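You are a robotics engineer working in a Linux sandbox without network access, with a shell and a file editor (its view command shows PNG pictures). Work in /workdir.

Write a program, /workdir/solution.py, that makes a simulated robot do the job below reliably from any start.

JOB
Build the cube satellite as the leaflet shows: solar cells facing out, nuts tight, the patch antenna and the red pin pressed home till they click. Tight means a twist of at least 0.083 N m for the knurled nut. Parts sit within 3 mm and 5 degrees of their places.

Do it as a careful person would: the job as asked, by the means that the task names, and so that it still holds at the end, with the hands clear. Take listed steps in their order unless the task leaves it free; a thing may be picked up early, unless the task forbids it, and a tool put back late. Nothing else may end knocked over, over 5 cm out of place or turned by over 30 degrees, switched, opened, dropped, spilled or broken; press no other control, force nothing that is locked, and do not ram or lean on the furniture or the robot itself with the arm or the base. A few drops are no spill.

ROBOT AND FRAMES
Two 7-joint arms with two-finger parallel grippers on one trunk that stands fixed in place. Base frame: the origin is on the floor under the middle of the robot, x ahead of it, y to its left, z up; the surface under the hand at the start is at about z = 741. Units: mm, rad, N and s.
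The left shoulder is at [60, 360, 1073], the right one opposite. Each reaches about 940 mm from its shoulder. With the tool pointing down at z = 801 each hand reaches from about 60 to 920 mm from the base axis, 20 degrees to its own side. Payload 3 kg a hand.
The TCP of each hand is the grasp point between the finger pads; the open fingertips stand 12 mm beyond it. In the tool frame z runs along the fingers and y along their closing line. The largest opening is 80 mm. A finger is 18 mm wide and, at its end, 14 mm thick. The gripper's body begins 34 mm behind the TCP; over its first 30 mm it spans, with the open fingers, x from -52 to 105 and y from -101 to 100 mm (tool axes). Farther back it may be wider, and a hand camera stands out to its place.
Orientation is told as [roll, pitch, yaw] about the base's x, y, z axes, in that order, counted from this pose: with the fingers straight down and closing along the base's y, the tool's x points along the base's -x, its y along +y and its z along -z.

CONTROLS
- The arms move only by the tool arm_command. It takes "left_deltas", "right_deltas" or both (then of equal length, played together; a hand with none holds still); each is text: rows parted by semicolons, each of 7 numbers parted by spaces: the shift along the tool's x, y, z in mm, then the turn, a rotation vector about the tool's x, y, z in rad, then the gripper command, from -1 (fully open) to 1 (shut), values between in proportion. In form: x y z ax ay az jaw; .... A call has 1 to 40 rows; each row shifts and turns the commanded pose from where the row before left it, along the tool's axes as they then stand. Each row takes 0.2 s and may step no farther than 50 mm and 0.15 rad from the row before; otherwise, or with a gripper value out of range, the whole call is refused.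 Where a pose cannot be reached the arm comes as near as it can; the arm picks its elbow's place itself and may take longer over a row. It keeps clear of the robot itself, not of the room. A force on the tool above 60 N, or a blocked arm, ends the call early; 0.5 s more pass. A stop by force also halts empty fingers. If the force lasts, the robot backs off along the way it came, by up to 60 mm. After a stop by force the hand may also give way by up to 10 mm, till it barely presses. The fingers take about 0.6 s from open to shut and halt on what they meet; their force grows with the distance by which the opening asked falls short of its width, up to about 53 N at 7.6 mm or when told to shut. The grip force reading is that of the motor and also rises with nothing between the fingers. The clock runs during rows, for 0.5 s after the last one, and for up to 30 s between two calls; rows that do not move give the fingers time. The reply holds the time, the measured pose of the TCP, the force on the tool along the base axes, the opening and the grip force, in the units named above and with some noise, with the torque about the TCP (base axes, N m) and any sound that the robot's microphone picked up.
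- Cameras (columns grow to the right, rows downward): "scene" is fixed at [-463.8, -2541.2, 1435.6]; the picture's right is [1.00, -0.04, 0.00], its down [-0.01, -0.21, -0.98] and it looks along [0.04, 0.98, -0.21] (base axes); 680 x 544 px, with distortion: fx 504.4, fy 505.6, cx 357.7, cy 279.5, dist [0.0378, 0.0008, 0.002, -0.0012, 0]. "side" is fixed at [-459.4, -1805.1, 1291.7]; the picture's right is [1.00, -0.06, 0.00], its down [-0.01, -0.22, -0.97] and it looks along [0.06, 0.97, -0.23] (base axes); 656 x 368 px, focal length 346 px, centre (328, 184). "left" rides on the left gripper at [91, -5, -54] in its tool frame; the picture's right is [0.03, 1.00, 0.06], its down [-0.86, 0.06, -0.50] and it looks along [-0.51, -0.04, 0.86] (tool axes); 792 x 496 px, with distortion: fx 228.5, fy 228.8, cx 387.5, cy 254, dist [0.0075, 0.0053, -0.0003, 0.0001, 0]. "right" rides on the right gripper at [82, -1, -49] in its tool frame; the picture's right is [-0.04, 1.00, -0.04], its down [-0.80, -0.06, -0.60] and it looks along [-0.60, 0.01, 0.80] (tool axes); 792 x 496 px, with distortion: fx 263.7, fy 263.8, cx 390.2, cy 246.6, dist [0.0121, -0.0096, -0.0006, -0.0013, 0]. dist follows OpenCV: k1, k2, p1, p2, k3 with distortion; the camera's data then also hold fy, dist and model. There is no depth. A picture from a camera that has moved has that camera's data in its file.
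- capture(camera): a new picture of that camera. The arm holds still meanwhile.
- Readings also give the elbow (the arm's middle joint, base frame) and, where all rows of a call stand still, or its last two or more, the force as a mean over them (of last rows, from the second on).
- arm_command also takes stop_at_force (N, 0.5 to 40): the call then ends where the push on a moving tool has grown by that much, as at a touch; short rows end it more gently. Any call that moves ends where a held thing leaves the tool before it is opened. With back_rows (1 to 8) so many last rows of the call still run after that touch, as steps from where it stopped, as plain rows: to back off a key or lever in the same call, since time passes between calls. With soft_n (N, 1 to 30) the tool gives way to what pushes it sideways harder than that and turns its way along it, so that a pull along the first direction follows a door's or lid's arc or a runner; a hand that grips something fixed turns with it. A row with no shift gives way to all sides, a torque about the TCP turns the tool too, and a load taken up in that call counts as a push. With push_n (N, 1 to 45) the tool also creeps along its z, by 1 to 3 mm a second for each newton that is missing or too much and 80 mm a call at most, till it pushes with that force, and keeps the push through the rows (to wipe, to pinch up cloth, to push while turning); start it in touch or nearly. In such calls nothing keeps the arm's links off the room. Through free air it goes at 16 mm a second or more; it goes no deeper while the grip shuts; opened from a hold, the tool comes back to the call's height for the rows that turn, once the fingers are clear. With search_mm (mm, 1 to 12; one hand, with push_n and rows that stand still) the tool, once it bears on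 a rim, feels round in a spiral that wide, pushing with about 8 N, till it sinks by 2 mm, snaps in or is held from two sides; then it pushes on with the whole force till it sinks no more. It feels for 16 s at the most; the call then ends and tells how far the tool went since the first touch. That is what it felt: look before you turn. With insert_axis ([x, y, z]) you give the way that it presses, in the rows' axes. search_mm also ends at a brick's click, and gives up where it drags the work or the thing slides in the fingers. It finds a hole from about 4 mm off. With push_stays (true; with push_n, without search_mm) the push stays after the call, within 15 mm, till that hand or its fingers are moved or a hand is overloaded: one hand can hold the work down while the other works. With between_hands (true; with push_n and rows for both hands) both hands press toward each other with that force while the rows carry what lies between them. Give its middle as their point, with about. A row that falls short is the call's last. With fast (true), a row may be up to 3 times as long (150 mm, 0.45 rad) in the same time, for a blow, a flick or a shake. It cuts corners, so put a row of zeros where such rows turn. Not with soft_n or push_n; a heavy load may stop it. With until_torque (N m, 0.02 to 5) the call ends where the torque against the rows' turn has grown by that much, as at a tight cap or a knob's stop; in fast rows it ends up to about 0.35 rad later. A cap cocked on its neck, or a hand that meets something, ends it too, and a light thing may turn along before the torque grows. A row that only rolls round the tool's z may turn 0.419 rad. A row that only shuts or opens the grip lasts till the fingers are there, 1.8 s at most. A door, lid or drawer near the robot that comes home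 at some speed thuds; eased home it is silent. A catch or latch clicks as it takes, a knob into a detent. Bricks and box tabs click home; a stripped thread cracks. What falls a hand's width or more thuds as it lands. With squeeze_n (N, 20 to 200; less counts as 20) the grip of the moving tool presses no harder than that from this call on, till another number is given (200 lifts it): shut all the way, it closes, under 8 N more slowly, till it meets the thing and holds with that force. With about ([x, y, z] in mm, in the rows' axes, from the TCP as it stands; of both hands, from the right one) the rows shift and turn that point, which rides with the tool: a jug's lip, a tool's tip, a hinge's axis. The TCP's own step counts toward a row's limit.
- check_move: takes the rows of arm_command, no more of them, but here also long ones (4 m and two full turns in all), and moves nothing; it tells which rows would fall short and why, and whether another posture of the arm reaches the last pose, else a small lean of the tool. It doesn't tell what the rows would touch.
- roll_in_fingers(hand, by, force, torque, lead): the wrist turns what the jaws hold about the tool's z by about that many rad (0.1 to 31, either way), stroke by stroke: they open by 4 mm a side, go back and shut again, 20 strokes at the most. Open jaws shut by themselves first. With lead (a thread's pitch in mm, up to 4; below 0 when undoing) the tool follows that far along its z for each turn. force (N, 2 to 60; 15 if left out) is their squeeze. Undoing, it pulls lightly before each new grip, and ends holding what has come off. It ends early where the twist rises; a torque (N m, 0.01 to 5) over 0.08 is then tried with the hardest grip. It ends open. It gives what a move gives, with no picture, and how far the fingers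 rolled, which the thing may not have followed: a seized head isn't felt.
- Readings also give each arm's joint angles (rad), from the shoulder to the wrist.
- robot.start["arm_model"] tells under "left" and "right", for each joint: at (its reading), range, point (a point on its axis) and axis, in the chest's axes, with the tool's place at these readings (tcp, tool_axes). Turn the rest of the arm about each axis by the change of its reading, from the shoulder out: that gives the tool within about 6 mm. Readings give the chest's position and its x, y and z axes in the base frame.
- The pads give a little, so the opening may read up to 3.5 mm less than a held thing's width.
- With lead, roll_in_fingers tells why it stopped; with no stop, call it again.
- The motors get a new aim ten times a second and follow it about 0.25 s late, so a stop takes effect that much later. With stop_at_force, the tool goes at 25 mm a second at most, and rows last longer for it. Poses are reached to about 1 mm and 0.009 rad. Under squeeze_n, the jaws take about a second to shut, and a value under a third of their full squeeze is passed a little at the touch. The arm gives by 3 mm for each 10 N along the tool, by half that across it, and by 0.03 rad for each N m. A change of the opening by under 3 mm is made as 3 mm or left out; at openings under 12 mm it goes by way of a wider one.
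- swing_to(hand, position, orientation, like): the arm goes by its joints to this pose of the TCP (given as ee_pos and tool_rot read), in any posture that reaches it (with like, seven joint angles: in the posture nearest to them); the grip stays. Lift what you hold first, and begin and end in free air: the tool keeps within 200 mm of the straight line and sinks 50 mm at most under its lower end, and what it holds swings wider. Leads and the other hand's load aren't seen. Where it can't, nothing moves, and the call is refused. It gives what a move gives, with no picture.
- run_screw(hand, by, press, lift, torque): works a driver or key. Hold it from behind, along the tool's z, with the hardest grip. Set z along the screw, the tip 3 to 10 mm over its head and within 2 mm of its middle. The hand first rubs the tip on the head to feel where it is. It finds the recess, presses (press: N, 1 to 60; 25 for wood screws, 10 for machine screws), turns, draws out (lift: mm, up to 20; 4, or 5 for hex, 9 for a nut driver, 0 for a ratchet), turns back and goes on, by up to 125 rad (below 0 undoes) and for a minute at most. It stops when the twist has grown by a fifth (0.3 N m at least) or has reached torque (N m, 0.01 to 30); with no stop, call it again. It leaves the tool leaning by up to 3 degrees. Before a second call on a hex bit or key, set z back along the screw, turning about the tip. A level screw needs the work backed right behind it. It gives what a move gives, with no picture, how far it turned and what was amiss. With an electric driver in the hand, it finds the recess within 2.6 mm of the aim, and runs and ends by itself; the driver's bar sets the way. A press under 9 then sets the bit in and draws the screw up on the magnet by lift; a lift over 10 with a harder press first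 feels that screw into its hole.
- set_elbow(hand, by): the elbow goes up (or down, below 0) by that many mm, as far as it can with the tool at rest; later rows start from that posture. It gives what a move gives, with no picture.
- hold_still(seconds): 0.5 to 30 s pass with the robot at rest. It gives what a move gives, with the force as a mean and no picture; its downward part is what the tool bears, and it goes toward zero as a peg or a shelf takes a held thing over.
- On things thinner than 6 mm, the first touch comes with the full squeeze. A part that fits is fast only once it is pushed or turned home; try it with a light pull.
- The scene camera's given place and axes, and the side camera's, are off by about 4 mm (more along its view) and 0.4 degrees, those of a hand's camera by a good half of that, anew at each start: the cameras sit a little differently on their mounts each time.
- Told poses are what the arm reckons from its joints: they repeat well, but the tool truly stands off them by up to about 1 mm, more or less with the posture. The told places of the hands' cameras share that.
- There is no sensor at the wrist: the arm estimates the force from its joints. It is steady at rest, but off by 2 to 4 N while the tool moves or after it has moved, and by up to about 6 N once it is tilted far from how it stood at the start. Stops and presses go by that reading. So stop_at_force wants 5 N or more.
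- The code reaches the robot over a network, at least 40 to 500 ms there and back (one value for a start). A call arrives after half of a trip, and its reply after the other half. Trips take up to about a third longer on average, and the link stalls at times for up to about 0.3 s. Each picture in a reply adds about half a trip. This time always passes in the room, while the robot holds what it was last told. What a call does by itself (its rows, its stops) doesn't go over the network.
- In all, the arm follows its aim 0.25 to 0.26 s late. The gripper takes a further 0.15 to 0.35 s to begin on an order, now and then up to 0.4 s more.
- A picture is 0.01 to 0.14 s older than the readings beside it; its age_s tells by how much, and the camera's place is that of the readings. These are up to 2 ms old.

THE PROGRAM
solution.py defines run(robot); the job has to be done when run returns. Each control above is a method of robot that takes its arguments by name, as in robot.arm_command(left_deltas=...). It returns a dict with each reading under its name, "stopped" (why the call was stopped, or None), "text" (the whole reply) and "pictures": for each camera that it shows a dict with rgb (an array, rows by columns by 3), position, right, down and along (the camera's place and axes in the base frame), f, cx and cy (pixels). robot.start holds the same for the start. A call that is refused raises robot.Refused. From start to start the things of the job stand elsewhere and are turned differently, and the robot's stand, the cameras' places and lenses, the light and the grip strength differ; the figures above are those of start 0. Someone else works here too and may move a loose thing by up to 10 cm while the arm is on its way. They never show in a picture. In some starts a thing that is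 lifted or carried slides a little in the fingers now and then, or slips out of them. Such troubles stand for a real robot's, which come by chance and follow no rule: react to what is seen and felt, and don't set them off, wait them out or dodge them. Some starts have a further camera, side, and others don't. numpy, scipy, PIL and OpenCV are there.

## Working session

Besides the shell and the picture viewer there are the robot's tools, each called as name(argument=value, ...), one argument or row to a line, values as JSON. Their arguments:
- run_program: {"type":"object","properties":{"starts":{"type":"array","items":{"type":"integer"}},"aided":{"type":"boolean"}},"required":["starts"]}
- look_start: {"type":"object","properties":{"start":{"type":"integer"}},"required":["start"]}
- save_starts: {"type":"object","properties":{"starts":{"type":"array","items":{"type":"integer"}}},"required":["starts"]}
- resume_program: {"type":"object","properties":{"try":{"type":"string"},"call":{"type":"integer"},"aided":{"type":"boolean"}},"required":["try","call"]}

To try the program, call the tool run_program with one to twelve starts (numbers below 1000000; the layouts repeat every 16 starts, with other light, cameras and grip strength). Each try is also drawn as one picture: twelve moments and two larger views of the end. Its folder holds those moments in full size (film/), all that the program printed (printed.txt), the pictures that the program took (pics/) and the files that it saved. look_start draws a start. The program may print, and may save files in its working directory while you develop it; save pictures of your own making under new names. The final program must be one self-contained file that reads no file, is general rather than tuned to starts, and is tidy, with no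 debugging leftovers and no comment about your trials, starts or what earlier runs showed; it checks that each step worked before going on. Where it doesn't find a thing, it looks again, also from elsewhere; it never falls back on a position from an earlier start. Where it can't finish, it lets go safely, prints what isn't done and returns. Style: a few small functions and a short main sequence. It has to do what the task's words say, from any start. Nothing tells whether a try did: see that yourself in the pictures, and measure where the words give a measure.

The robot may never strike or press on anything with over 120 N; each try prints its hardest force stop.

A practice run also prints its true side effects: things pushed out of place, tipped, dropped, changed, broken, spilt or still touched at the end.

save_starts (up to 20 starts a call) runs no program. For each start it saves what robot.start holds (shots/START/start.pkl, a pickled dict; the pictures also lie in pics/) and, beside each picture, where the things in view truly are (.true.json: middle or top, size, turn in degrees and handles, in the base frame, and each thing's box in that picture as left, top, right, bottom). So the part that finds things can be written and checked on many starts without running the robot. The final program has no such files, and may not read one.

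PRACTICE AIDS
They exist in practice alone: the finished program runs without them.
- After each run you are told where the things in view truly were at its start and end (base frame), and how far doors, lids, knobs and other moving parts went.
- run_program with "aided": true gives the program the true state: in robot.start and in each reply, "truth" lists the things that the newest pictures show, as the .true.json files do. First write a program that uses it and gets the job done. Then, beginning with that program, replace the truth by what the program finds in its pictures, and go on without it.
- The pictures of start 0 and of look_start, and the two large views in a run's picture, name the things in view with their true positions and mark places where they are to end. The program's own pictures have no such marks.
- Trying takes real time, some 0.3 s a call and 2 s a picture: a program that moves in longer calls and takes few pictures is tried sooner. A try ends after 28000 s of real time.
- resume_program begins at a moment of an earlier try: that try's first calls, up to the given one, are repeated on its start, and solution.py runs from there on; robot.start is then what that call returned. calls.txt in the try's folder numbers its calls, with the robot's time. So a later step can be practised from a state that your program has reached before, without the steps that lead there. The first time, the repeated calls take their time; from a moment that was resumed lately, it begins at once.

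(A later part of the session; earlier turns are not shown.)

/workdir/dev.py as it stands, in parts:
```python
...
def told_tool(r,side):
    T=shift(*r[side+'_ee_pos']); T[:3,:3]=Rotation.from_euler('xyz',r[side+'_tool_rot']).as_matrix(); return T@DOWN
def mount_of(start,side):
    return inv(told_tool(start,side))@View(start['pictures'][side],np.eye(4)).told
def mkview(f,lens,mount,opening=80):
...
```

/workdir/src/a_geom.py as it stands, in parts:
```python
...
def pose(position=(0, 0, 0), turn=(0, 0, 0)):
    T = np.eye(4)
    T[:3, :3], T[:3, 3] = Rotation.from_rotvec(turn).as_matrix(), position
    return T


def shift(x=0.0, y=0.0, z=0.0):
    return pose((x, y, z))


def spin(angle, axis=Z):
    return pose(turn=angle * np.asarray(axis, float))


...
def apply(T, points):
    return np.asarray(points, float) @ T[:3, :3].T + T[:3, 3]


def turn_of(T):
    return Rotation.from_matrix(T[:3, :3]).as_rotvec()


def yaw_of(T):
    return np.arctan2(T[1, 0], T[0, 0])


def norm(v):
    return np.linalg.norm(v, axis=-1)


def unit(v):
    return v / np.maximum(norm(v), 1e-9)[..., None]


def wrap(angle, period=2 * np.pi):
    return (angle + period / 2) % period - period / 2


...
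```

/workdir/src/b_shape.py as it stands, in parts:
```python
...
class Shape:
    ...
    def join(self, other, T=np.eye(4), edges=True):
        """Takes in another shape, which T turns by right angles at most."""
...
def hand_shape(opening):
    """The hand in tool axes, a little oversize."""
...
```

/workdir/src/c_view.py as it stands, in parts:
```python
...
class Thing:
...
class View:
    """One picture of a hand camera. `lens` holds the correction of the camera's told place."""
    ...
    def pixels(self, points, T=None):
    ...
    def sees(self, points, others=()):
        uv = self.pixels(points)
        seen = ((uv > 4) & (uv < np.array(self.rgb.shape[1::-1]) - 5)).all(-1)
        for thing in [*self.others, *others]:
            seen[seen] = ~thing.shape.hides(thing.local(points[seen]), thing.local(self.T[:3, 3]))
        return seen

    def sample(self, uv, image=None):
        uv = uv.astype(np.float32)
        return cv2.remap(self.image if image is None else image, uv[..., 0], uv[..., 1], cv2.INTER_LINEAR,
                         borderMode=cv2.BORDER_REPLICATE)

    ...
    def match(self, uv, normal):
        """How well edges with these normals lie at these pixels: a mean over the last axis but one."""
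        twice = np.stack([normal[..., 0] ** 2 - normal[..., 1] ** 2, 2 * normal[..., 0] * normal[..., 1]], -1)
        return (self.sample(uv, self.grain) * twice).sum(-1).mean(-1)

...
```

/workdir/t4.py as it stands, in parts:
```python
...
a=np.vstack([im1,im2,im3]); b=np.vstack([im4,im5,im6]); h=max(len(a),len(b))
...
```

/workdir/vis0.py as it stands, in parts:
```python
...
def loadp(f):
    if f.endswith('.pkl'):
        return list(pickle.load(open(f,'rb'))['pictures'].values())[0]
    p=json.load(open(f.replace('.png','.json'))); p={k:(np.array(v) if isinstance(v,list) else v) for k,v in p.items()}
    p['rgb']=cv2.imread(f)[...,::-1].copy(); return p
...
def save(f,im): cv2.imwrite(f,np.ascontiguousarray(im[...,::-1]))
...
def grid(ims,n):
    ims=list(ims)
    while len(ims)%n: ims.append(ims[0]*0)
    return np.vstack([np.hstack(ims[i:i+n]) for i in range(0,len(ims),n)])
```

View /workdir/start0/pics/000_right.png

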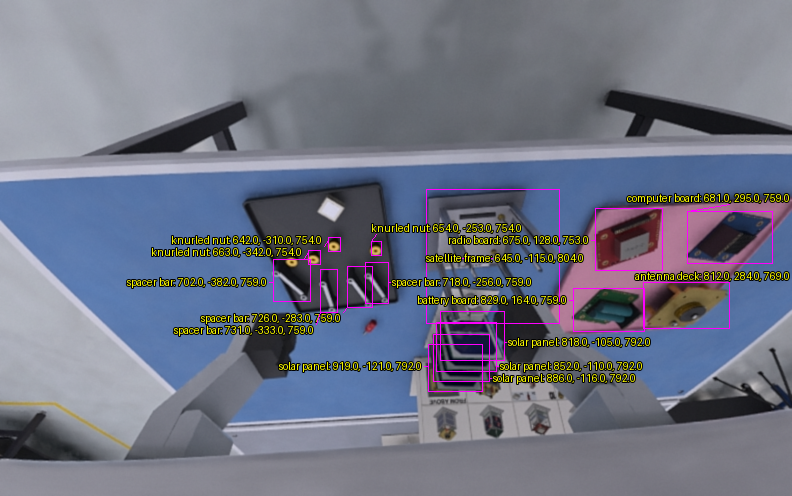

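```bash
cd /workdir && ls v runs runs/004_start0 shots/0 shots/0/pics; cat t4.py; python3 - <<'E'
import json
for n in range(16):
    t={}
    import glob
    seen=[]
    for f in glob.glob(f'shots/{n}/pics/*.true.json'):
        d=json.load(open(f))
        d=d if isinstance(d,list) else d.get('things',d)
        for x in d:
            key=(x['name'],tuple(x['centre']))
            if key not in seen: seen.append(key)
    print(n,[ (a[:8],int(b[0]),int(b[1])) for a,b in seen if a not in('knurled nut','spacer bar','solar panel') and 'board' not in a])
E
```

```text
runs:
002_start0
003_start0
004_start0
005_start0
006_start0
007_start0

runs/004_start0:
b0.pkl
b1.pkl
b2.pkl
b3.pkl
calls.txt
f0.pkl
f1.pkl
f2.pkl
f3.pkl
f4.pkl
f5.pkl
f6.pkl
f7.pkl
film
film.png
g0.pkl
g1.pkl
g2.pkl
g3.pkl
g4.pkl
pics
printed.txt
s0.pkl
s1.pkl
s2.pkl
s3.pkl
solution.py

shots/0:
pics
start.pkl

shots/0/pics:
000_left.json
000_left.png
000_left.true.json
000_right.json
000_right.png
000_right.true.json
000_scene.json
000_scene.png
000_scene.true.json
000_side.json
000_side.png
000_side.true.json

v:
003_left.png
006_left.png
008_left.png
010_left.png
014_right.png
016_right.png
019_right.png
m1.png
m2.png
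t.png
t2.png
from dev import *
st=pickle.load(open('shots/0/start.pkl','rb')); mount=mount_of(st,'left'); lens,B=pickle.load(open('cal0l.pkl','rb'))
V=[mkview(f'runs/004_start0/{n}.pkl',lens,mount) for n in 'b0 b1 b2 b3'.split()]+[mkview(f'runs/002_start0/{n}.pkl',lens,mount) for n in 'da']
s=.977
def meas(name,V,Tp,shape,at,sp=(3,3,4,1e-4,1e-4,1e-4,.1)):
    t=Thing(shape,Tp@shift(*(np.array(at)*s)),s)
    fit([t],V,sp,reaches=(8,6,3,2,2,2,1.5,1.5,1.5))
    print(name,apply(inv(Tp),t.T[:3,3])/s,'scale',round(t.scale/s,3),round(t.support,2)); return t
for b in B[:3]: b[2,3]=745.1
B[3][2,3]=745.1
R=lambda a,b:Shape(1).rect((-a,a),(-b,b),0,rim=True)
C=lambda *rs:[s for s in[Shape(1)] if [s.ring(0,0,0,r) for r in rs]][0]
meas('can18.5',V,B[2],R(18.5,18.5),(0,0,15.6))
meas('sink17',V,B[1],R(17,17),(0,0,16))
for i,z in((0,29.5),(1,29.5),(2,10)): meas('header',V,B[i],R(24,2.7),(0,40,z))
meas('disc20',V,B[3],C(20),(0,0,44))
meas('peg3.3',V,B[3],R(3.3,3.3),(0,0,49.4))
meas('sock',V,B[3],C(5.2,3.3),(0,-36,36))
meas('ring',V,B[2],C(5),(33,34,1.6));meas('hole',V,B[2],C(2.5),(33,34,1.6));meas('dhole',V,B[3],C(2.2),(33,34,29.6))
cyl=Shape(1.5)
for r in(-9,9): cyl.line((0,-28,0),(0,28,0),radius=r)
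meas('cell',V,B[0],cyl,(-9.3,0,12),(3,1e-3,4,1e-4,1e-4,1e-4,.1))
Ds=B[3]@np.diag([s]*3+[1])
im1=ortho(V[5],Ds@shift(0,30,0)@spin(np.pi/2,X)@spin(np.pi,Y),(-60,60),(-5,55),0,6,10)
mount=mount_of(st,'right'); lens,F=pickle.load(open('cal0b.pkl','rb'))
V=[mkview(f'runs/004_start0/{n}.pkl',lens,mount) for n in 'f0 f1 f2 f3 f4 f5 f6 f7 s0 s1 s2 s3'.split()]+[mkview(f'runs/002_start0/{n}.pkl',lens,mount) for n in 'efg']
Sp=shift(726,-283,745.3)@spin(np.radians(-68))
for y in(-30,30): meas('spacer ring 5',V,Sp,C(5),(0,y,28))
meas('spacer hole 2.4',V,Sp,C(2.4),(0,30,27))
meas('web 2.5',V,Sp,Shape(1).line((2.5,-24,0),(2.5,24,0)).line((-2.5,-24,0),(-2.5,24,0)),(0,0,25),(3,1e-3,4,1e-4,1e-4,.02,.2))
Pa=shift(588,-305,745.3)@spin(np.radians(-39))
meas('patch12.5',V,Pa,R(12.5,12.5),(0,0,12),(3,3,4,1e-4,1e-4,.02,.1));meas('patch9',V,Pa,R(9,9),(0,0,12),(3,3,4,1e-4,1e-4,.02,.1))
Ra=shift(848,-110,741.3)@spin(np.radians(-99))
meas('tube8.7',V,Ra,C(8.7,2.8),(0,-80,25))
meas('rackplate',V,Ra,Shape().line((-50,0,0),(50,0,0)).line((-50,0,0),(-50,70,0)).line((50,0,0),(50,70,0)),(0,-90,4),(5,5,3,1e-4,1e-4,.02,.1))
S=np.diag([s]*3+[1]); 
im2=ortho(V[-2],Ra@S,(-60,60),(-110,-40),4,6,10); im3=ortho(V[-2],Ra@S,(-60,60),(-110,-40),24,6,10)
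P=shift(818,-105,746)@spin(np.radians(-99))@S
im4=ortho(V[4-4],P@spin(np.pi/2,X),(-60,60),(-10,110),1,6,10)
im5=ortho(V[9],Sp@S@spin(np.pi/2)@spin(np.pi/2,X),(-45,45),(-5,35),0,8,5)
im6=ortho(V[9],shift(642,-310,745.3)@S@spin(-np.pi/2)@spin(np.pi/2,X),(-22.5,22.5),(-3,22),0,16,5)
im7=ortho(V[-1],Ra@S,(-60,60),(-110,100),4,3.4,10)
a=np.vstack([im1,im2,im3]); b=np.vstack([im4,im5,im6]); h=max(len(a),len(b))
pad=lambda i:np.pad(i,((0,h-len(i)),(0,0),(0,0)))
save('v/t.png',np.hstack([pad(a),pad(b),pad(im7)]))
0 [('satellit', 645, -115), ('antenna ', 812, 284)]
1 [('satellit', 641, 29), ('antenna ', 670, 446)]
2 [('satellit', 837, 9), ('antenna ', 741, 400)]
3 [('satellit', 782, 80), ('antenna ', 668, -274)]
4 [('satellit', 668, 68), ('antenna ', 600, 403)]
5 [('satellit', 705, 78), ('antenna ', 771, 393)]
6 [('satellit', 688, 39), ('antenna ', 764, 367)]
7 [('satellit', 631, -86), ('antenna ', 790, 310)]
8 [('satellit', 786, 24), ('antenna ', 806, 380)]
9 [('satellit', 668, -30), ('antenna ', 846, 389)]
10 [('satellit', 717, 72), ('antenna ', 829, 391)]
11 [('satellit', 695, 53), ('antenna ', 840, 411)]
12 [('satellit', 700, 77), ('antenna ', 757, 460)]
13 [('satellit', 630, -12), ('antenna ', 856, 358)]
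14 [('satellit', 885, -21), ('antenna ', 812, 287)]
15 [('satellit', 626, -138), ('antenna ', 674, -326)]
```

```bash
cd /workdir && python3 - <<'E'
from vis0 import *
ims=[loadp(f'runs/004_start0/{n}.pkl')['rgb'][::-1,::-1] for n in 'f0 f2 s0 s1 b0 b1'.split()]
save('v/t.png',grid(ims,2))
ims=[loadp(f'runs/002_start0/{n}.pkl')['rgb'][::-1,::-1] for n in 'abcefg']
save('v/t2.png',grid(ims,2))
E
```

```text
(no output)
```

View /workdir/v/t.png

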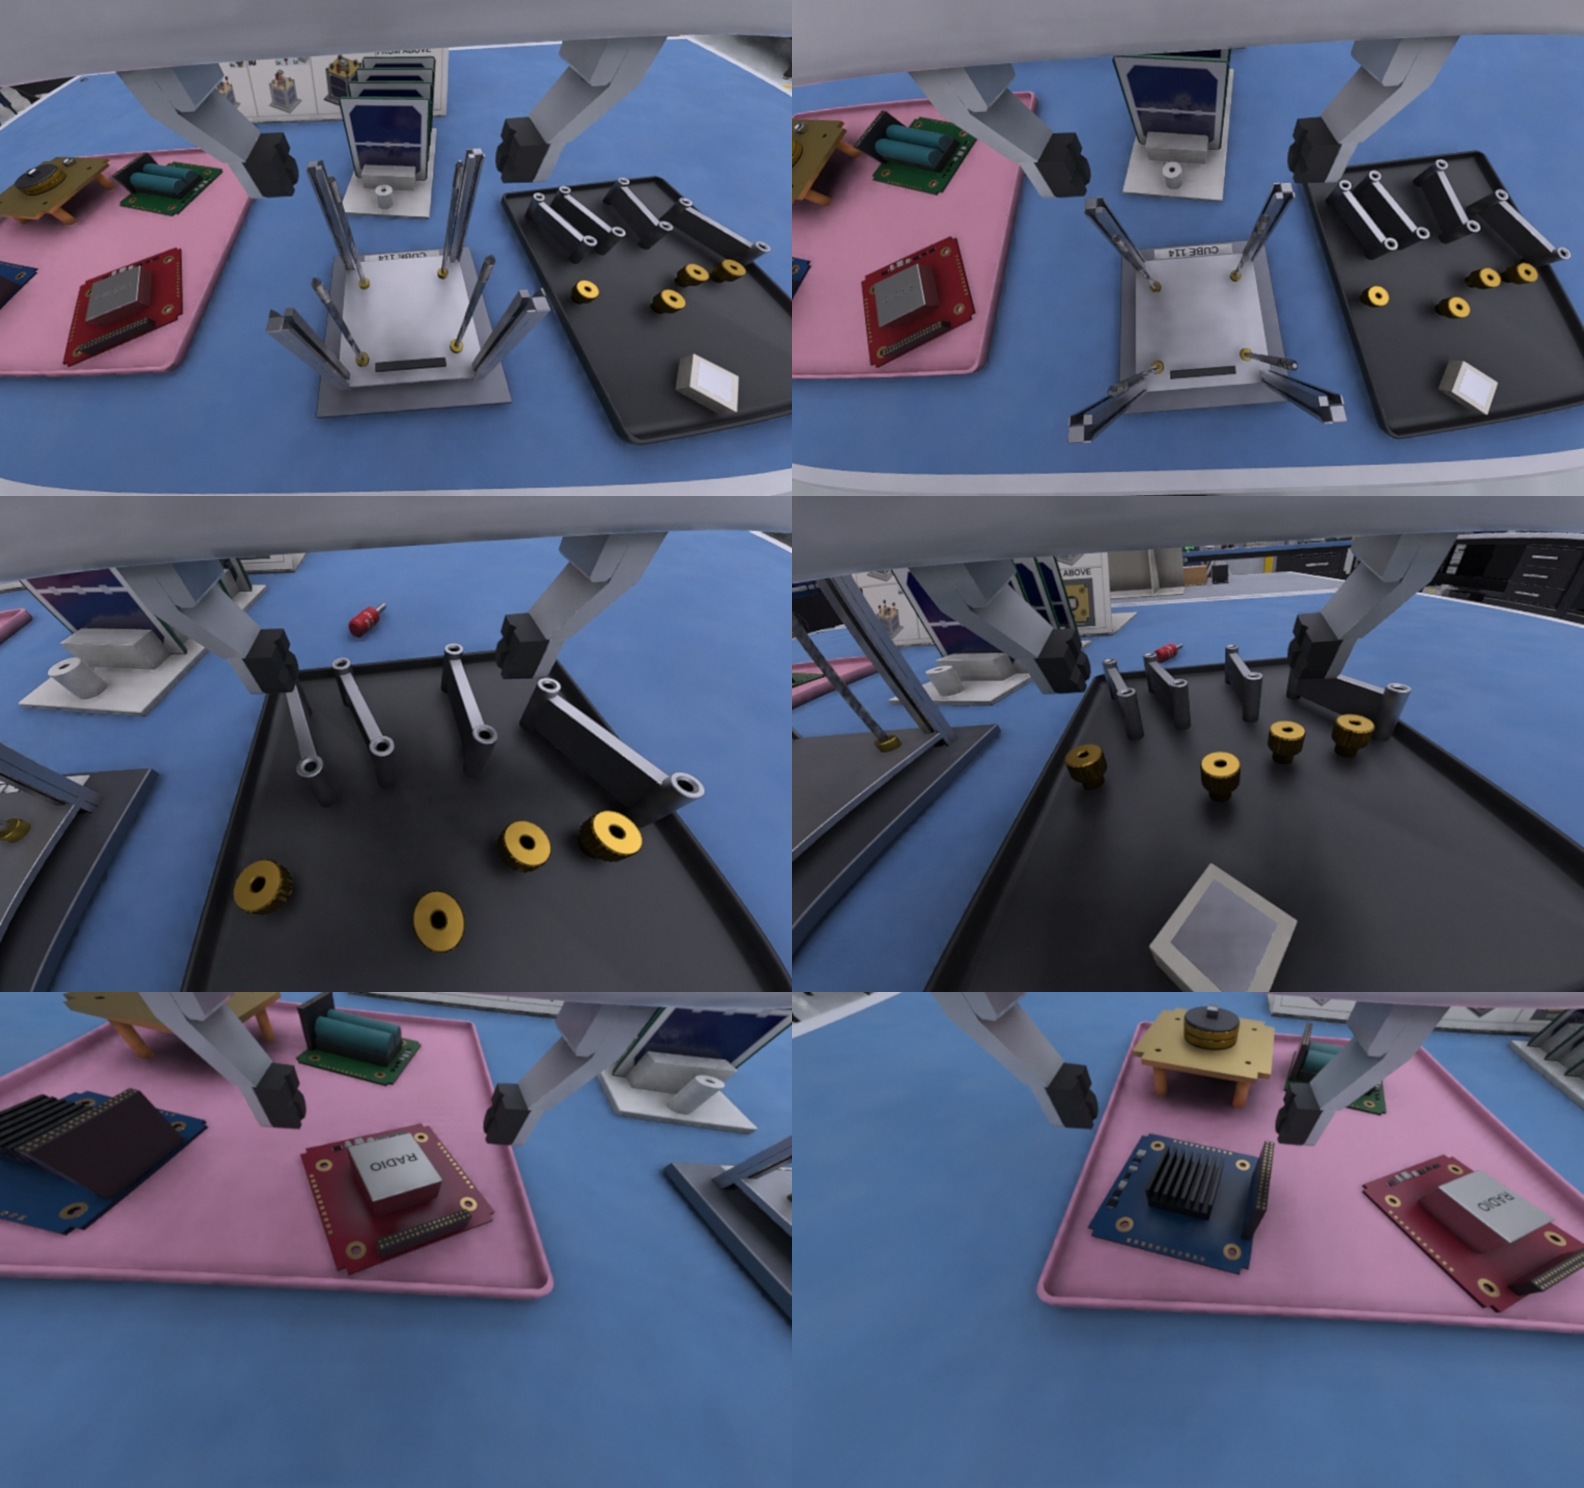

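View /workdir/v/t2.png

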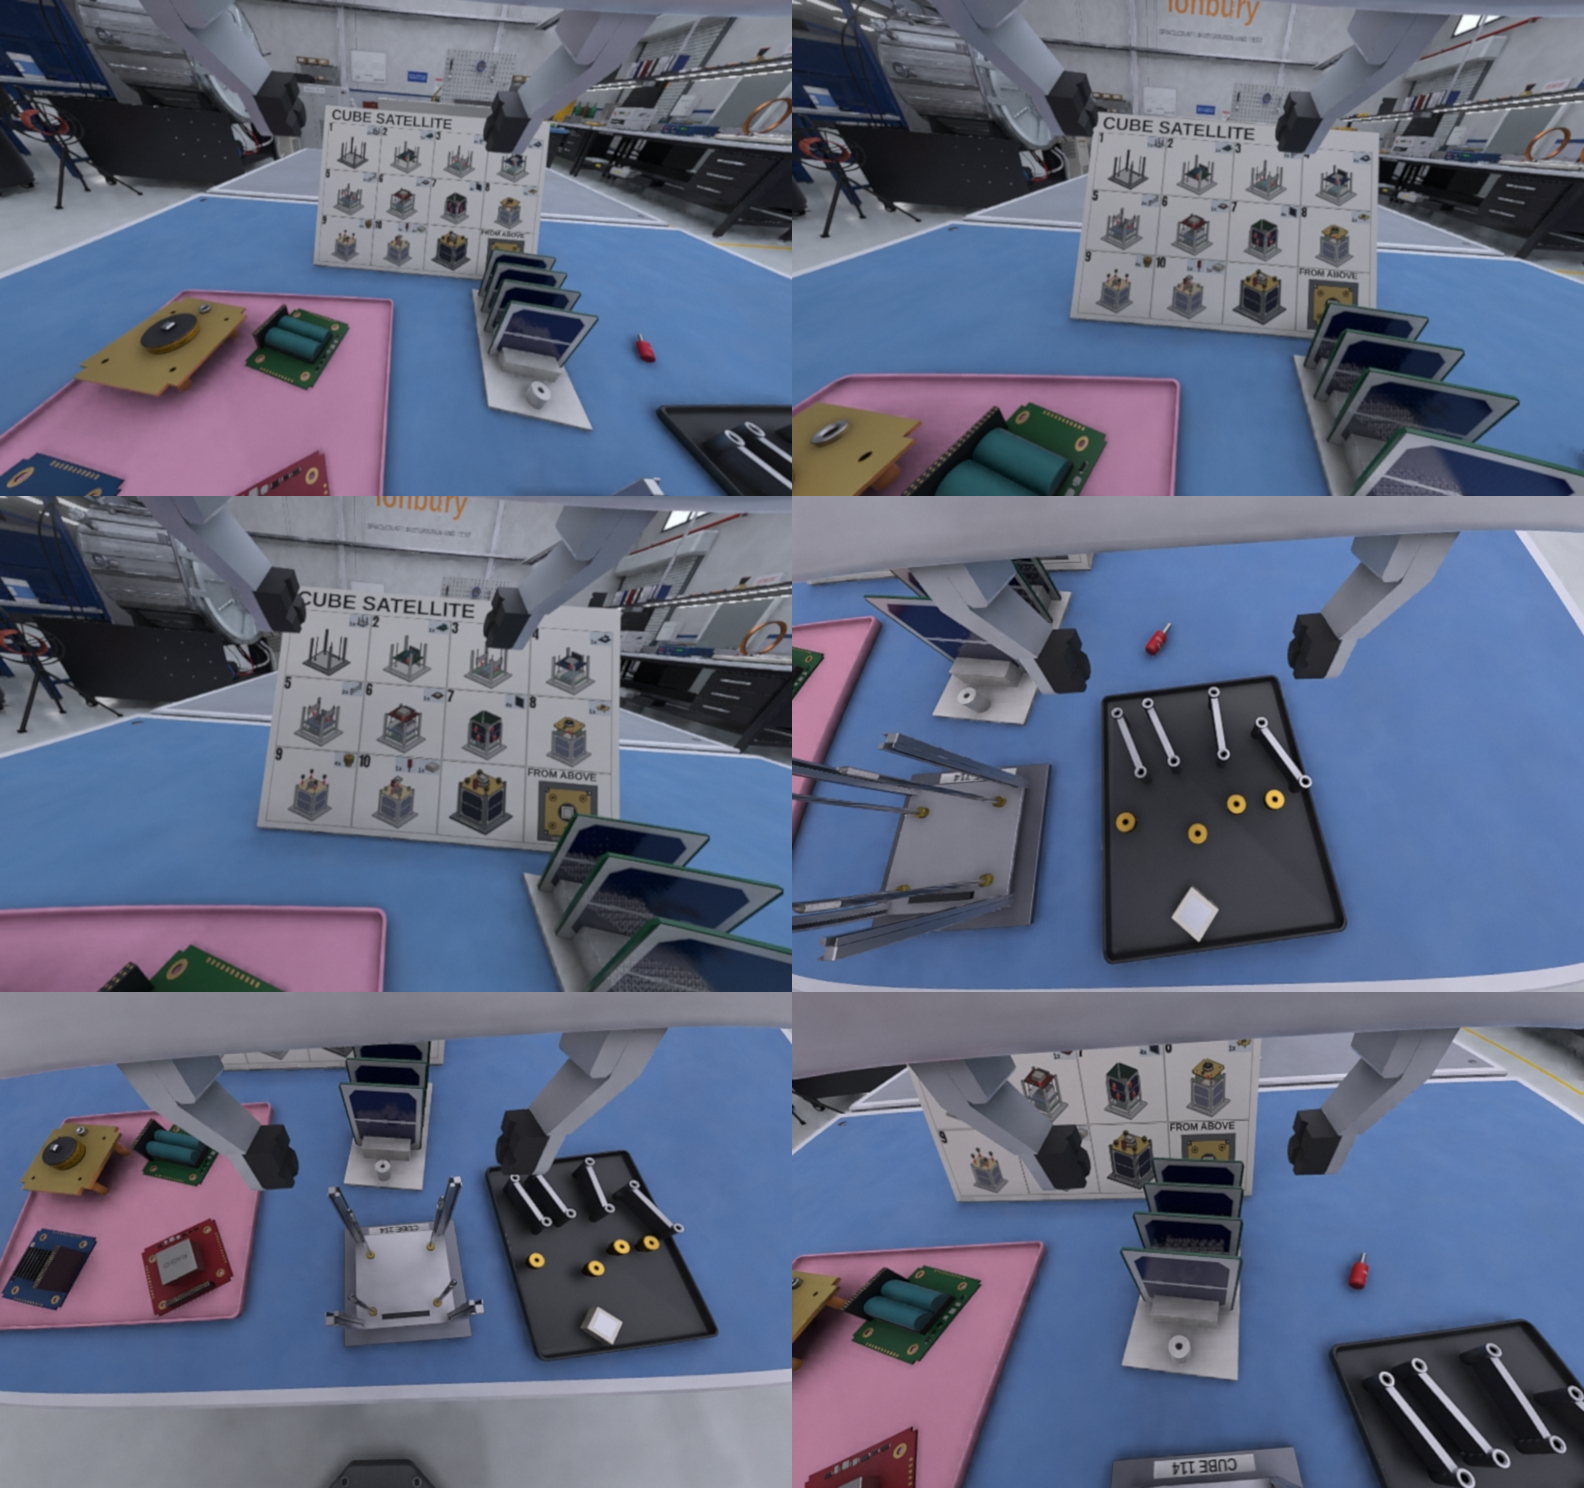

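```bash
cd /workdir && python3 - <<'E'
import re,numpy as np,pickle
txt=open('truth_all.txt').read().split('== start')[1:]
for blk in txt:
    n=blk.split()[0]; out=[]
    for l in blk.split('\n')[1:]:
        m=re.match(r'\s+([a-z ]+) \[(.*?)\] \[(.*?)\] (\S+)',l)
        if not m: continue
        p=np.array(eval(m[2])); yaw=float(m[4])
        ds=[np.hypot(p[0]-60,p[1]-s*360) for s in(1,-1)]; s=1 if ds[0]<ds[1] else -1
        az=np.degrees(np.arctan2(p[1]-s*360,p[0]-60))
        if 'frame' in m[1]: out.append(f'F({p[0]:.0f},{p[1]:.0f},{yaw:.0f}) {ds[0]:.0f}/{ds[1]:.0f}')
        elif min(ds)>775: out.append(f'{m[1][:4]} {min(ds):.0f}@{(yaw-az+90)%180-90:.0f}')
    print(n,'; '.join(out))
st=pickle.load(open('shots/0/start.pkl','rb'))
for s in('left','right'):
    print(s); m=st['arm_model'][s]
    for k,v in m.items(): print(' ',k,v)
E
```

```text
0 batt 794@-3; F(645,-115,92) 754/634; sola 800@62; sola 831@63; sola 861@65; sola 892@65
1 F(641,29,-172) 669/699; sola 808@-62; sola 838@-63; sola 869@-64; sola 901@-65
2 batt 816@-8; comp 799@25; F(837,9,-30) 853/860
3 F(782,80,-107) 774/846; sola 790@58; sola 819@59
4 F(668,68,22) 674/744; sola 792@83; sola 825@83; sola 857@84; spac 776@-57; spac 804@-80
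5 F(705,78,-111) 704/780; sola 789@66; sola 820@67; sola 851@68
6 batt 827@-71; comp 847@-43; F(688,39,-88) 705/744
7 F(631,-86,95) 725/633; sola 816@50; sola 841@51; sola 867@53; sola 894@54
8 F(786,24,88) 800/821; sola 777@-86; sola 813@-86; sola 847@-86; sola 881@-87
9 ante 787@-57; F(668,-30,-138) 722/692; sola 797@70; sola 829@71; sola 862@71; spac 792@-73; spac 805@-89
10 F(717,72,-101) 717/786; sola 805@70; spac 798@54
11 ante 782@-53; F(695,53,-28) 705/757; sola 795@74; spac 776@78; spac 792@89; spac 803@77; spac 808@68
12 F(700,77,110) 700/775; sola 791@61; sola 823@62; sola 853@63; spac 784@-57; spac 803@75; spac 809@-62
13 ante 796@-27; batt 805@-70; F(630,-12,-15) 681/668; sola 801@-76; sola 834@-77; sola 867@-78; spac 775@-62
14 F(885,-21,66) 909/892; sola 794@-84; sola 827@-85
15 batt 786@-10; F(626,-138,1) 754/608; sola 792@66; sola 823@67; sola 855@68; spac 802@-17; spac 839@5
left
  at [0.32446, -0.10402, 0.0829, 2.22879, 0.01047, 1.01665, 0.40143]
  range [[-2.86234, 2.86234], [-1.72788, 1.72788], [-2.86234, 2.86234], [0.10472, 3.03687], [-2.86234, 2.86234], [-0.57596, 3.12414], [-3.64774, 2.07694]]
  point [[60.0, 360.0, 0.0], [60.0, 360.0, 0.0], [28.9, 370.5, 314.3], [104.2, 337.9, 322.8], [444.4, 192.6, 190.8], [444.4, 192.6, 190.8], [525.4, 158.2, 83.8]]
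  axis [[0.0, 0.0, -1.0], [0.3187, 0.9478, 0.0], [0.0985, -0.0331, -0.9946], [0.3958, 0.9183, 0.0086], [-0.7826, 0.3323, 0.5264], [0.3907, 0.9205, -0.0004], [0.0003, 0.0003, 1.0]]
  slides [False, False, False, False, False, False, False]
  tcp [525.3, 158.1, -16.2]
  tool_axes [[-1.0, 0.0, 0.0003], [0.0, 1.0, -0.0003], [-0.0003, -0.0003, -1.0]]
right
  at [0.17837, -0.14416, 0.0932, 2.43142, 0.01763, 0.85521, 0.25918]
  range [[-2.86234, 2.86234], [-1.72788, 1.72788], [-2.86234, 2.86234], [0.10472, 3.03687], [-2.86234, 2.86234], [-0.57596, 3.12414], [-3.64774, 2.07694]]
  point [[60.0, -360.0, 0.0], [60.0, -360.0, 0.0], [15.3, -368.1, 312.7], [94.0, -346.1, 324.5], [425.8, -256.7, 134.3], [425.8, -256.7, 134.3], [510.7, -234.2, 27.2]]
  axis [[0.0, 0.0, 1.0], [-0.1774, 0.9841, 0.0], [-0.1414, -0.0255, 0.9896], [-0.2673, 0.9635, -0.0134], [0.7286, 0.193, -0.6572], [-0.2561, 0.9667, 0.0], [-0.0014, -0.0004, -1.0]]
  slides [False, False, False, False, False, False, False]
  tcp [510.5, -234.2, -72.8]
  tool_axes [[-1.0, 0.0003, 0.0014], [0.0003, 1.0, -0.0004], [-0.0014, -0.0004, -1.0]]
```

```bash
cd /workdir && cat > t5.py <<'E'
from dev import *
import re
txt=open('truth_all.txt').read().split('== start')[1:]
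ims=[]
for n in range(16):
    st=pickle.load(open(f'shots/{n}/start.pkl','rb'))
    z=[float(re.search(r'\[(\d+\.\d), \S+\] $',l)[1]) for l in txt[n].split('\n') if 'frame' in l][0]
    res=.4
    X_,Y_=np.meshgrid(np.arange(1050,420,-1/res),np.arange(620,-620,-1/res),indexing='ij')
    P=np.stack([X_,Y_,X_*0+z],-1); im=np.zeros(X_.shape+(3,),np.uint8); best=np.full(X_.shape,1e9)
    for s in('left','right'):
        v=View(st['pictures'][s],np.eye(4)); v.others=[Thing(hand_shape(80),told_tool(st,s))]
        ok=v.sees(P.reshape(-1,3)).reshape(X_.shape); d=norm(P-v.T[:3,3]); m=ok&(d<best)
        im[m]=v.sample(v.pixels(P),v.rgb)[m]; best[m]=d[m]
    for s in(1,-1): cv2.circle(im,(int((620-s*360)*res),int((1050-60)*res)),int(790*res),(255,255,0),1)
    cv2.putText(im,str(n),(5,20),0,.7,(255,255,255),2); ims.append(im)
save('v/t.png',grid(ims,4))
E
python3 t5.py
```

```text
(no output)
```

View /workdir/v/t.png

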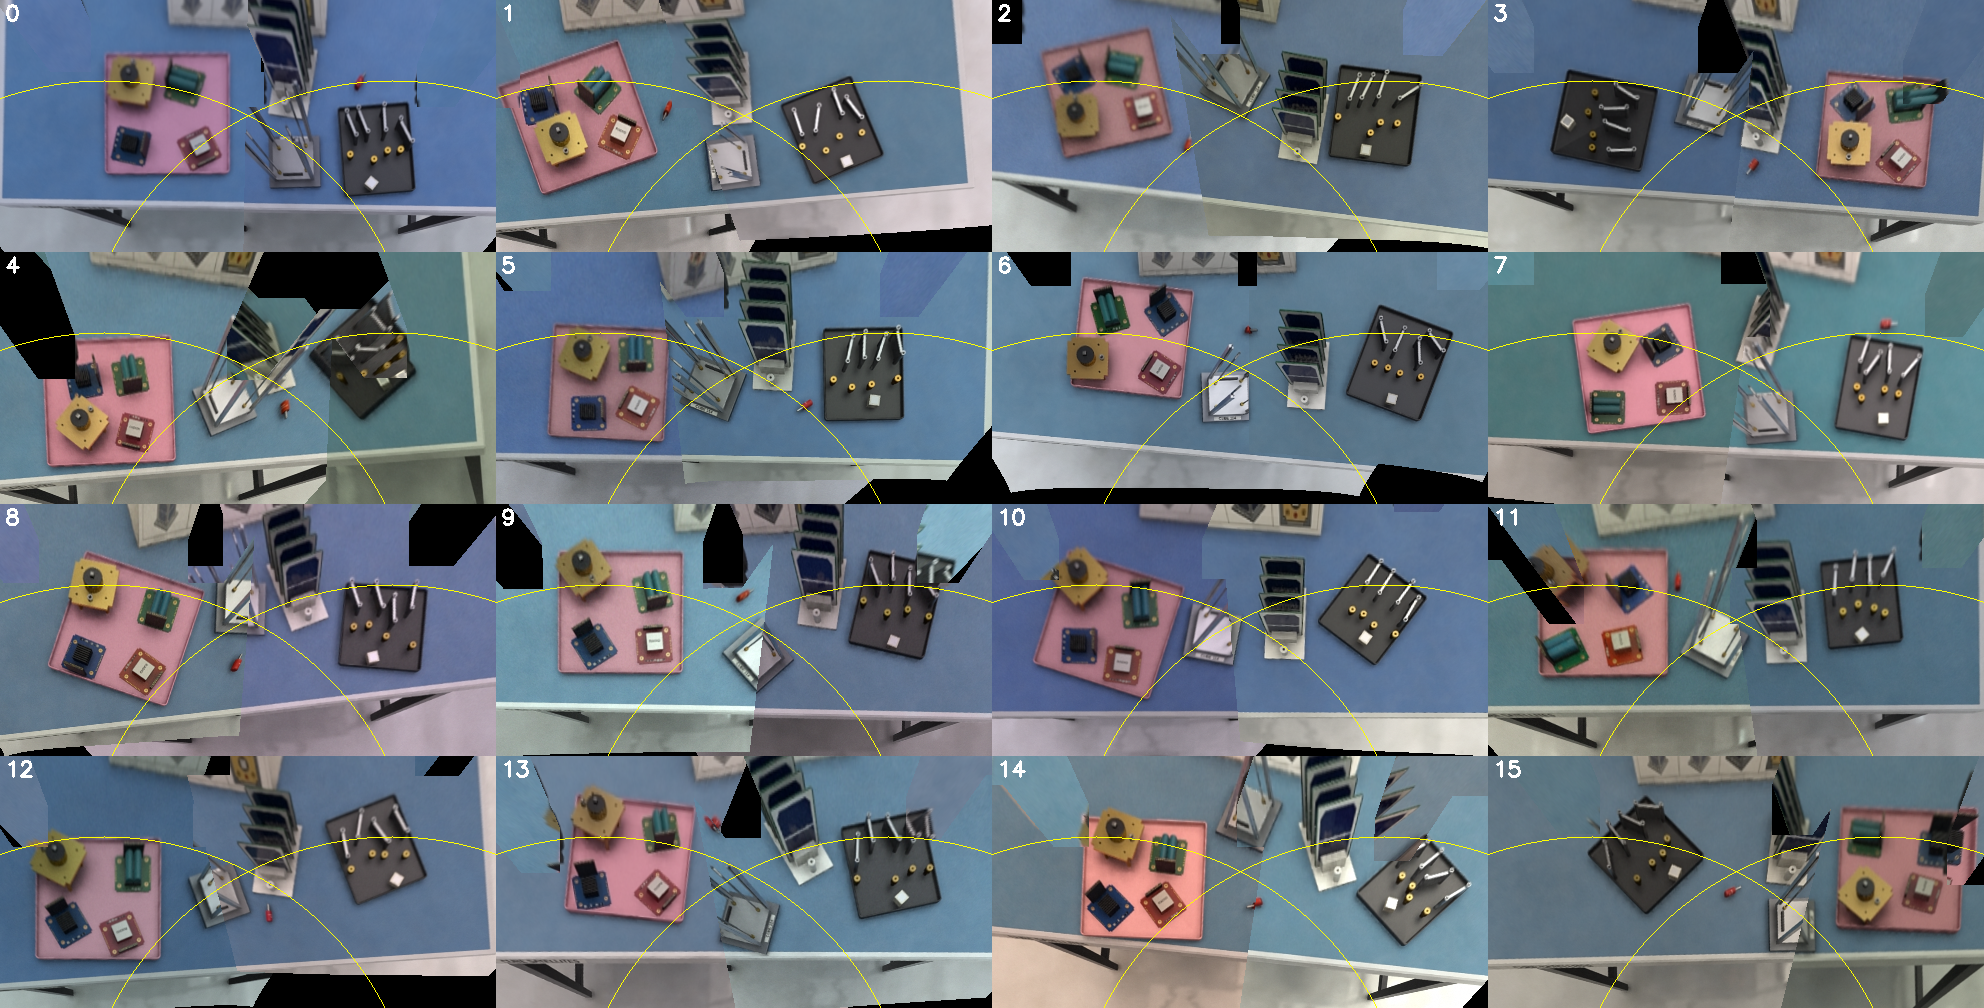

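```bash
cd /workdir && cat t2.py | head -40; echo ------; cat t3.py | head -40; echo -----; tail -n 30 runs/007_start0/printed.txt | cut -c1-250; echo; head -5 runs/007_start0/calls.txt | cut -c1-250; python3 -c "
import pickle;st=pickle.load(open('shots/0/start.pkl','rb'));print([k for k in st]);print(st['text'][:900])"
```

```text
from dev import *
st=pickle.load(open('shots/0/start.pkl','rb')); mount=mount_of(st,'right'); lens,F=pickle.load(open('cal0.pkl','rb'))
V=[mkview(f'runs/004_start0/{n}.pkl',lens,mount) for n in 'f0 f1 f2 f3 f4 f5 f6 f7 s0 s1 s2'.split()]+[mkview(f'runs/002_start0/{n}.pkl',lens,mount) for n in 'ef']
nut=Shape(1.5).ring(0,0,16.6,7.5,rim=True).ring(0,0,16.6,2.1)
N=[Thing(nut,shift(x,y,745.4)) for x,y in[(653,-253),(642,-310),(663,-342),(665,-373)]]
F=shift(644.5,-115,741.3)@spin(np.radians(91.7))
base=Shape().rect((-63.5,63.5),(-63.5,63.5),0,rim=True)
plate=Shape().rect((-49,49),(-49,49),0,rim=True)
strip=Shape().box((-24,24),(-2.5,2.5),(-3,0))
so=Shape(1.2).ring(0,0,0,4.5,rim=True).solid((-1.5,1.5),(-1.5,1.5),(0,100))
def rt(i,j):
    return Shape(.8).rect((0,5*i),(0,5*j),0,rim=True).rect((0,-3*i),(0,-3*j),0,rim=True)
T=[Thing(base,F@shift(0,0,6)),Thing(plate,F@shift(0,0,14)),Thing(strip,F@shift(0,37.5,17))]+[Thing(so,F@shift(x,y,19)) for x,y in[(-32.3,29.1),(32.3,33.3),(-32.3,-30),(32.3,-26.3)]]+[Thing(rt(i,j),F@shift(44*i,44*j,118)) for i in(-1,1) for j in(-1,1)]
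sp=[(2,2,2,1e-4,1e-4,1e-4,.03)]*4+[(2,2,3,1e-4,1e-4,.02,.02)]*3+[(2,2,3,1e-4,1e-4,1e-4,.05)]*8
fit(N+T,V,sp,reaches=(10,6,6,3,2,2,2,1.5,1.5,1.5,1.5),lens_spread=(3,.006))
print(lens[:3,3],turn_of(lens))
for t in N: print(t.T[:3,3],t.scale,t.support)
c=np.mean([t.T[:3,3] for t in T[-4:]],0); r=[t.T[:3,3] for t in T[-4:]]; d=r[2]+r[3]-r[0]-r[1]; e=r[1]+r[3]-r[0]-r[2]
F=shift(c[0],c[1],741.3)@spin((np.arctan2(d[1],d[0])+wrap(np.arctan2(e[1],e[0])-np.pi/2))/2); print(F[:3,3],np.degrees(yaw_of(F)))
for t in T: print(apply(inv(F),t.T[:3,3]),np.degrees(yaw_of(t.T)).round(2),round(t.scale,3),round(t.support,2))
pickle.dump((lens,F),open('cal0b.pkl','wb'))
z=apply(inv(F),T[-1].T[:3,3])[2]
side=F@shift(0,49,0)@spin(np.pi/2,X)@spin(np.pi,Y)
save('v/t.png',np.hstack([np.vstack([ortho(V[2],F,(35,55),(35,55),z,30,2),ortho(V[2],F,(-55,-35),(35,55),z,30,2)]),ortho(V[7],side,(-70,0),(-5,145),0,8,5),ortho(V[7],F@shift(0,29.5,0)@spin(np.pi/2,X)@spin(np.pi,Y),(15,50),(55,130),0,16,5)]))
------
from dev import *
st=pickle.load(open('shots/0/start.pkl','rb')); mount=mount_of(st,'left'); lens=np.eye(4)
V=[mkview(f'runs/004_start0/{n}.pkl',lens,mount) for n in 'b0 b1 b2 b3'.split()]+[mkview(f'runs/002_start0/{n}.pkl',lens,mount) for n in 'da']
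RODS=[(-33,30),(33,34),(-33,-30),(33,-26)]
def board():
    s=Shape(1.5)
    for x,y in RODS: s.ring(x,y,1.6,5).ring(x,y,1.6,2.5)
    for i in(-1,1): s.line((44*i,-38,1.6),(44*i,38,1.6)).line((-38,44*i,1.6),(38,44*i,1.6))
    return s.solid((-18,18),(-18,18),(0,14))
deck=Shape(1.5)
for x,y in RODS: deck.ring(x,y,27,2.3)
for i in(-1,1): deck.line((50*i,-38,27),(50*i,38,27)).line((-38,50*i,27),(38,50*i,27))
T=[Thing(board(),shift(x,y,745.2)@spin(np.radians(a)),.975) for x,y,a in[(829,164,-17),(681,295,168),(675,128,116)]]+[Thing(deck,shift(812,284,745.2)@spin(np.radians(80)),.975)]
fit(T,V,[(2,2,.3,1e-4,1e-4,.02,.01)]*3+[(2,2,5,1e-4,1e-4,.02,.01)],reaches=(14,10,6,6,3,2,2,2,1.5,1.5,1.5,1.5),lens_spread=(3,.006))
print(lens[:3,3],turn_of(lens))
for t in T: print(t.T[:3,3],np.degrees(yaw_of(t.T)).round(2),round(t.scale,3),round(t.support,2))
pickle.dump((lens,[t.T for t in T]),open('cal0l.pkl','wb'))
S=np.diag([.975]*3+[1])
zd=27+(T[3].T[2,3]-745.2)/.975; T[3].T[2,3]=745.2; print(zd)
o=lambda v,i,z:ortho(V[v],T[i].T@S,(-55,55),(-55,55),z,4.2,10)
save('v/t.png',grid([o(4,0,1.6),o(4,1,1.6),o(4,2,1.6),o(4,3,zd),o(3,0,1.6),o(1,1,1.6),o(0,2,1.6),o(2,3,zd),o(3,0,20),o(1,1,14),o(0,2,16),o(2,3,44)],4))
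-----

1 2.2 s arm_command
2 3.2 s arm_command
3 4.2 s arm_command
4 5.3 s arm_command
5 6.3 s arm_command
['stopped', 'text', 'time_s', 'left_ee_pos', 'left_tool_rot', 'left_wrist_force', 'left_ft_torque', 'left_gripper_width', 'left_finger_force', 'left_joint angles', 'left_elbow', 'right_ee_pos', 'right_tool_rot', 'right_wrist_force', 'right_ft_torque', 'right_gripper_width', 'right_finger_force', 'right_joint angles', 'right_elbow', 'chest position', 'chest axes', 'pictures', 'arm_model']
time_s: 0.0
left_ee_pos: [525.4, 157.9, 1056.8]
left_tool_rot: [0.0, 0.0, 0.0]
left_wrist_force: [0.0, 0.0, 0.0]
left_ft_torque: [0.0, 0.0, 0.0]
left_gripper_width: 80.0
left_finger_force: 0.1
left_joint angles: [0.325, -0.105, 0.084, 2.229, 0.01, 1.016, 0.401]
left_elbow: [104.1, 338.0, 1395.8]
right_ee_pos: [510.5, -234.4, 1000.1]
right_tool_rot: [0.0, 0.002, 0.0]
right_wrist_force: [0.0, 0.0, 0.0]
right_ft_torque: [0.0, 0.0, 0.0]
right_gripper_width: 80.0
right_finger_force: 0.0
right_joint angles: [0.178, -0.145, 0.093, 2.431, 0.017, 0.855, 0.26]
right_elbow: [94.1, -346.1, 1398.0]
chest position: [0.1, -0.0, 1073.1]
chest axes: [[1.0, -0.0003, 0.0], [0.0003, 1.0, 0.0], [0.0, 0.0, 1.0]]
```

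```bash
cd /workdir && cat > src/e_arm.py <<'E'


# ---------------------------------------------------------------- the arms

class Arm:
    """One arm. T is the measured pose of its tool, aim the commanded one."""

    def __init__(self, robot, side):
        self.robot, self.side = robot, side
        self.sign = 1 if side == "left" else -1
        self.shoulder = np.array(robot.start["chest position"]) + [60, 360 * self.sign, 0]
        self.lens, self.opening = np.eye(4), 80.0
        self.read(robot.start)
        self.aim = self.T
        self.mount = inv(self.T) @ View(robot.start["pictures"][side], self.lens).told

    def read(self, reply):
        rotation = Rotation.from_euler("xyz", reply[f"{self.side}_tool_rot"]).as_rotvec()
        self.T = pose(reply[f"{self.side}_ee_pos"], rotation) @ DOWN
        self.force = np.array(reply[f"{self.side}_wrist_force"])
        self.width = reply[f"{self.side}_gripper_width"]
        self.reply = reply

    def wrist(self, T):
        """For a pose of the tool: how far the wrist is from the shoulder, and the last joint's angle."""
        x, y, z = apply(inv(T), self.shoulder) + 207 * Z
        return np.hypot(np.hypot(x, y) - 88, z), wrap(self.sign * np.arctan2(y, x) + 0.785) - 0.785

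    def strain(self, T):
        """Grows towards the limits of the arm's reach, and is infinite beyond them."""
        stretch, roll = self.wrist(T)
        if stretch > 710 or abs(roll + 0.785) > 2.7:
            return np.inf
        return max(stretch - 680, 0) / 30 + max(abs(roll + 0.785) - 2.3, 0) / 0.4

    def steps(self, start, goal, stride):
        """Rows for a straight way, on which the last joint does not pass its stop."""
        across = np.cross(start[:3, 2], goal[:3, 2])
        swing = unit(across) * np.arctan2(norm(across), start[:3, 2] @ goal[:3, 2])
        roll = yaw_of(inv(pose(turn=swing) @ start) @ goal)
        expected = self.sign * (self.wrist(start)[1] - self.wrist(goal)[1])
        roll = expected + wrap(roll - expected)
        way = goal[:3, 3] - start[:3, 3]
        n = int(max(norm(way) / stride, np.hypot(norm(swing), roll) / 0.145)) + 1
        poses = [pose(start[:3, 3] + t * way, t * swing) @ shift(*-start[:3, 3]) @ start @ spin(t * roll)
                 for t in np.linspace(0, 1, n + 1)]
        return [inv(a) @ b for a, b in zip(poses, poses[1:])]

    def send(self, steps, **options):
        """Plays the steps; tells whether they ran to their end."""
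        for first in range(0, len(steps), 40):
            rows = [[*step[:3, 3], *turn_of(step), 1 - self.opening / 40] for step in steps[first:first + 40]]
            text = "; ".join(" ".join(f"{value:.5f}" for value in row) for row in rows)
            self.read(self.robot.arm_command(**{f"{self.side}_deltas": text}, **options))
            for step in steps[first:first + 40]:
                self.aim = self.aim @ step
            miss = inv(self.aim) @ self.T
            if self.reply["stopped"] or norm(miss[:3, 3]) > 8 or norm(turn_of(miss)) > 0.08:
                self.aim = self.T
                return False
        return True

    def move(self, *goals, stride=45, **options):
        """Goes through the poses, with a rest at each."""
        steps = []
        for start, goal in zip((self.aim, *goals), goals):
            steps += self.steps(start, goal, stride) + [np.eye(4)]
        return self.send(steps, **options)

    def grip(self, opening, **options):
        self.opening = min(opening, 80.0)
        self.send([np.eye(4)] * 2, **options)
        return self.width

    def look(self):
        picture = self.robot.capture(camera=self.side)["pictures"][self.side]
        view = View(picture, self.lens)
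        view.tool = view.told @ inv(self.mount)
        view.others.append(Thing(hand_shape(self.width), view.tool))
        return view

    def facing(self, point, distance, yaw=0.0, lean=0.0):
        """The pose in which the camera looks straight at the point, the fingers leaning back by lean."""
        T = spin(yaw) @ spin(lean, Y) @ DOWN
        return shift(*(point - apply(T @ self.mount, distance * Z))) @ T
E
cat > mk.py <<'E'
import glob,sys
# usage: mk.py [extra files appended after src]
s=''.join(open(f).read() for f in sorted(glob.glob('/workdir/src/*.py')))
for f in sys.argv[1:]: s+='\n\n'+open(f).read()
open('/workdir/solution.py','w').write(s)
E
mkdir -p x && cat > x/collect.py <<'E'
import pickle
def run(robot):
    arms=[Arm(robot,s) for s in('left','right')]
    truth={}
    def note(r):
        for t in r.get('truth',[]): truth[(t['name'],tuple(t['centre']))]=t
    note(robot.start)
    data={'start':{k:v for k,v in robot.start.items() if k!='pictures'},'mount':{a.side:a.mount for a in arms},'pics':{}}
    for a in arms: data['pics'][a.side+'_start']=robot.start['pictures'][a.side]
    def snap(a,name,T):
        ok=a.move(T)
        if not ok: print('short',a.side,name,a.strain(T),a.wrist(T),a.reply['stopped'])
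        r=robot.capture(camera=a.side); note(r); data['pics'][a.side+'_'+name]=r['pictures'][a.side]
    get=lambda n:[t for (m,_),t in truth.items() if n in m]
    z=get('frame')[0]['foot_top_z'][0]
    park=lambda a:a.move(shift(420,a.sign*480,1080)@DOWN)
    for a in arms: a.move(shift(*a.T[:2,3],1080)@DOWN); park(a)
    for a in arms:
        snap(a,'side',a.facing(np.array([730,a.sign*350,741]),340,0,.35))
        snap(a,'mid',a.facing(np.array([720,a.sign*70,741]),360,0,.3))
        if a.side=='left': snap(a,'leaf',shift(830,40,z+235)@spin(-.75,Y)@DOWN); a.move(shift(600,100,1050)@DOWN)
        F=np.array(get('frame')[0]['centre'][:2]+[z+60]); az=np.arctan2(*(F-a.shoulder)[1::-1])
        for i,(dy,lean,d) in enumerate([(0,.0,230),(-1.2,0,230),(1.2,0,230),(0,.45,240),(0,-.35,290)]):
            for k in range(20):
                T=a.facing(F-k*10*unit((F-a.shoulder)*[1,1,0]),d,az+dy,lean)
                if a.strain(T)<np.inf: break
            T[2,3]=max(T[2,3],z+165)
            snap(a,f'cal{i}',T)
        a.move(shift(*a.T[:2,3],1000)@DOWN if a.strain(shift(*a.T[:2,3],1000)@DOWN)<9 else a.T)
        park(a)
    data['truth']=list(truth.values())
    pickle.dump(data,open('data.pkl','wb'))
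    print('done',a.reply['time_s'])
E
python3 mk.py x/collect.py
```

```text
(no output)
```

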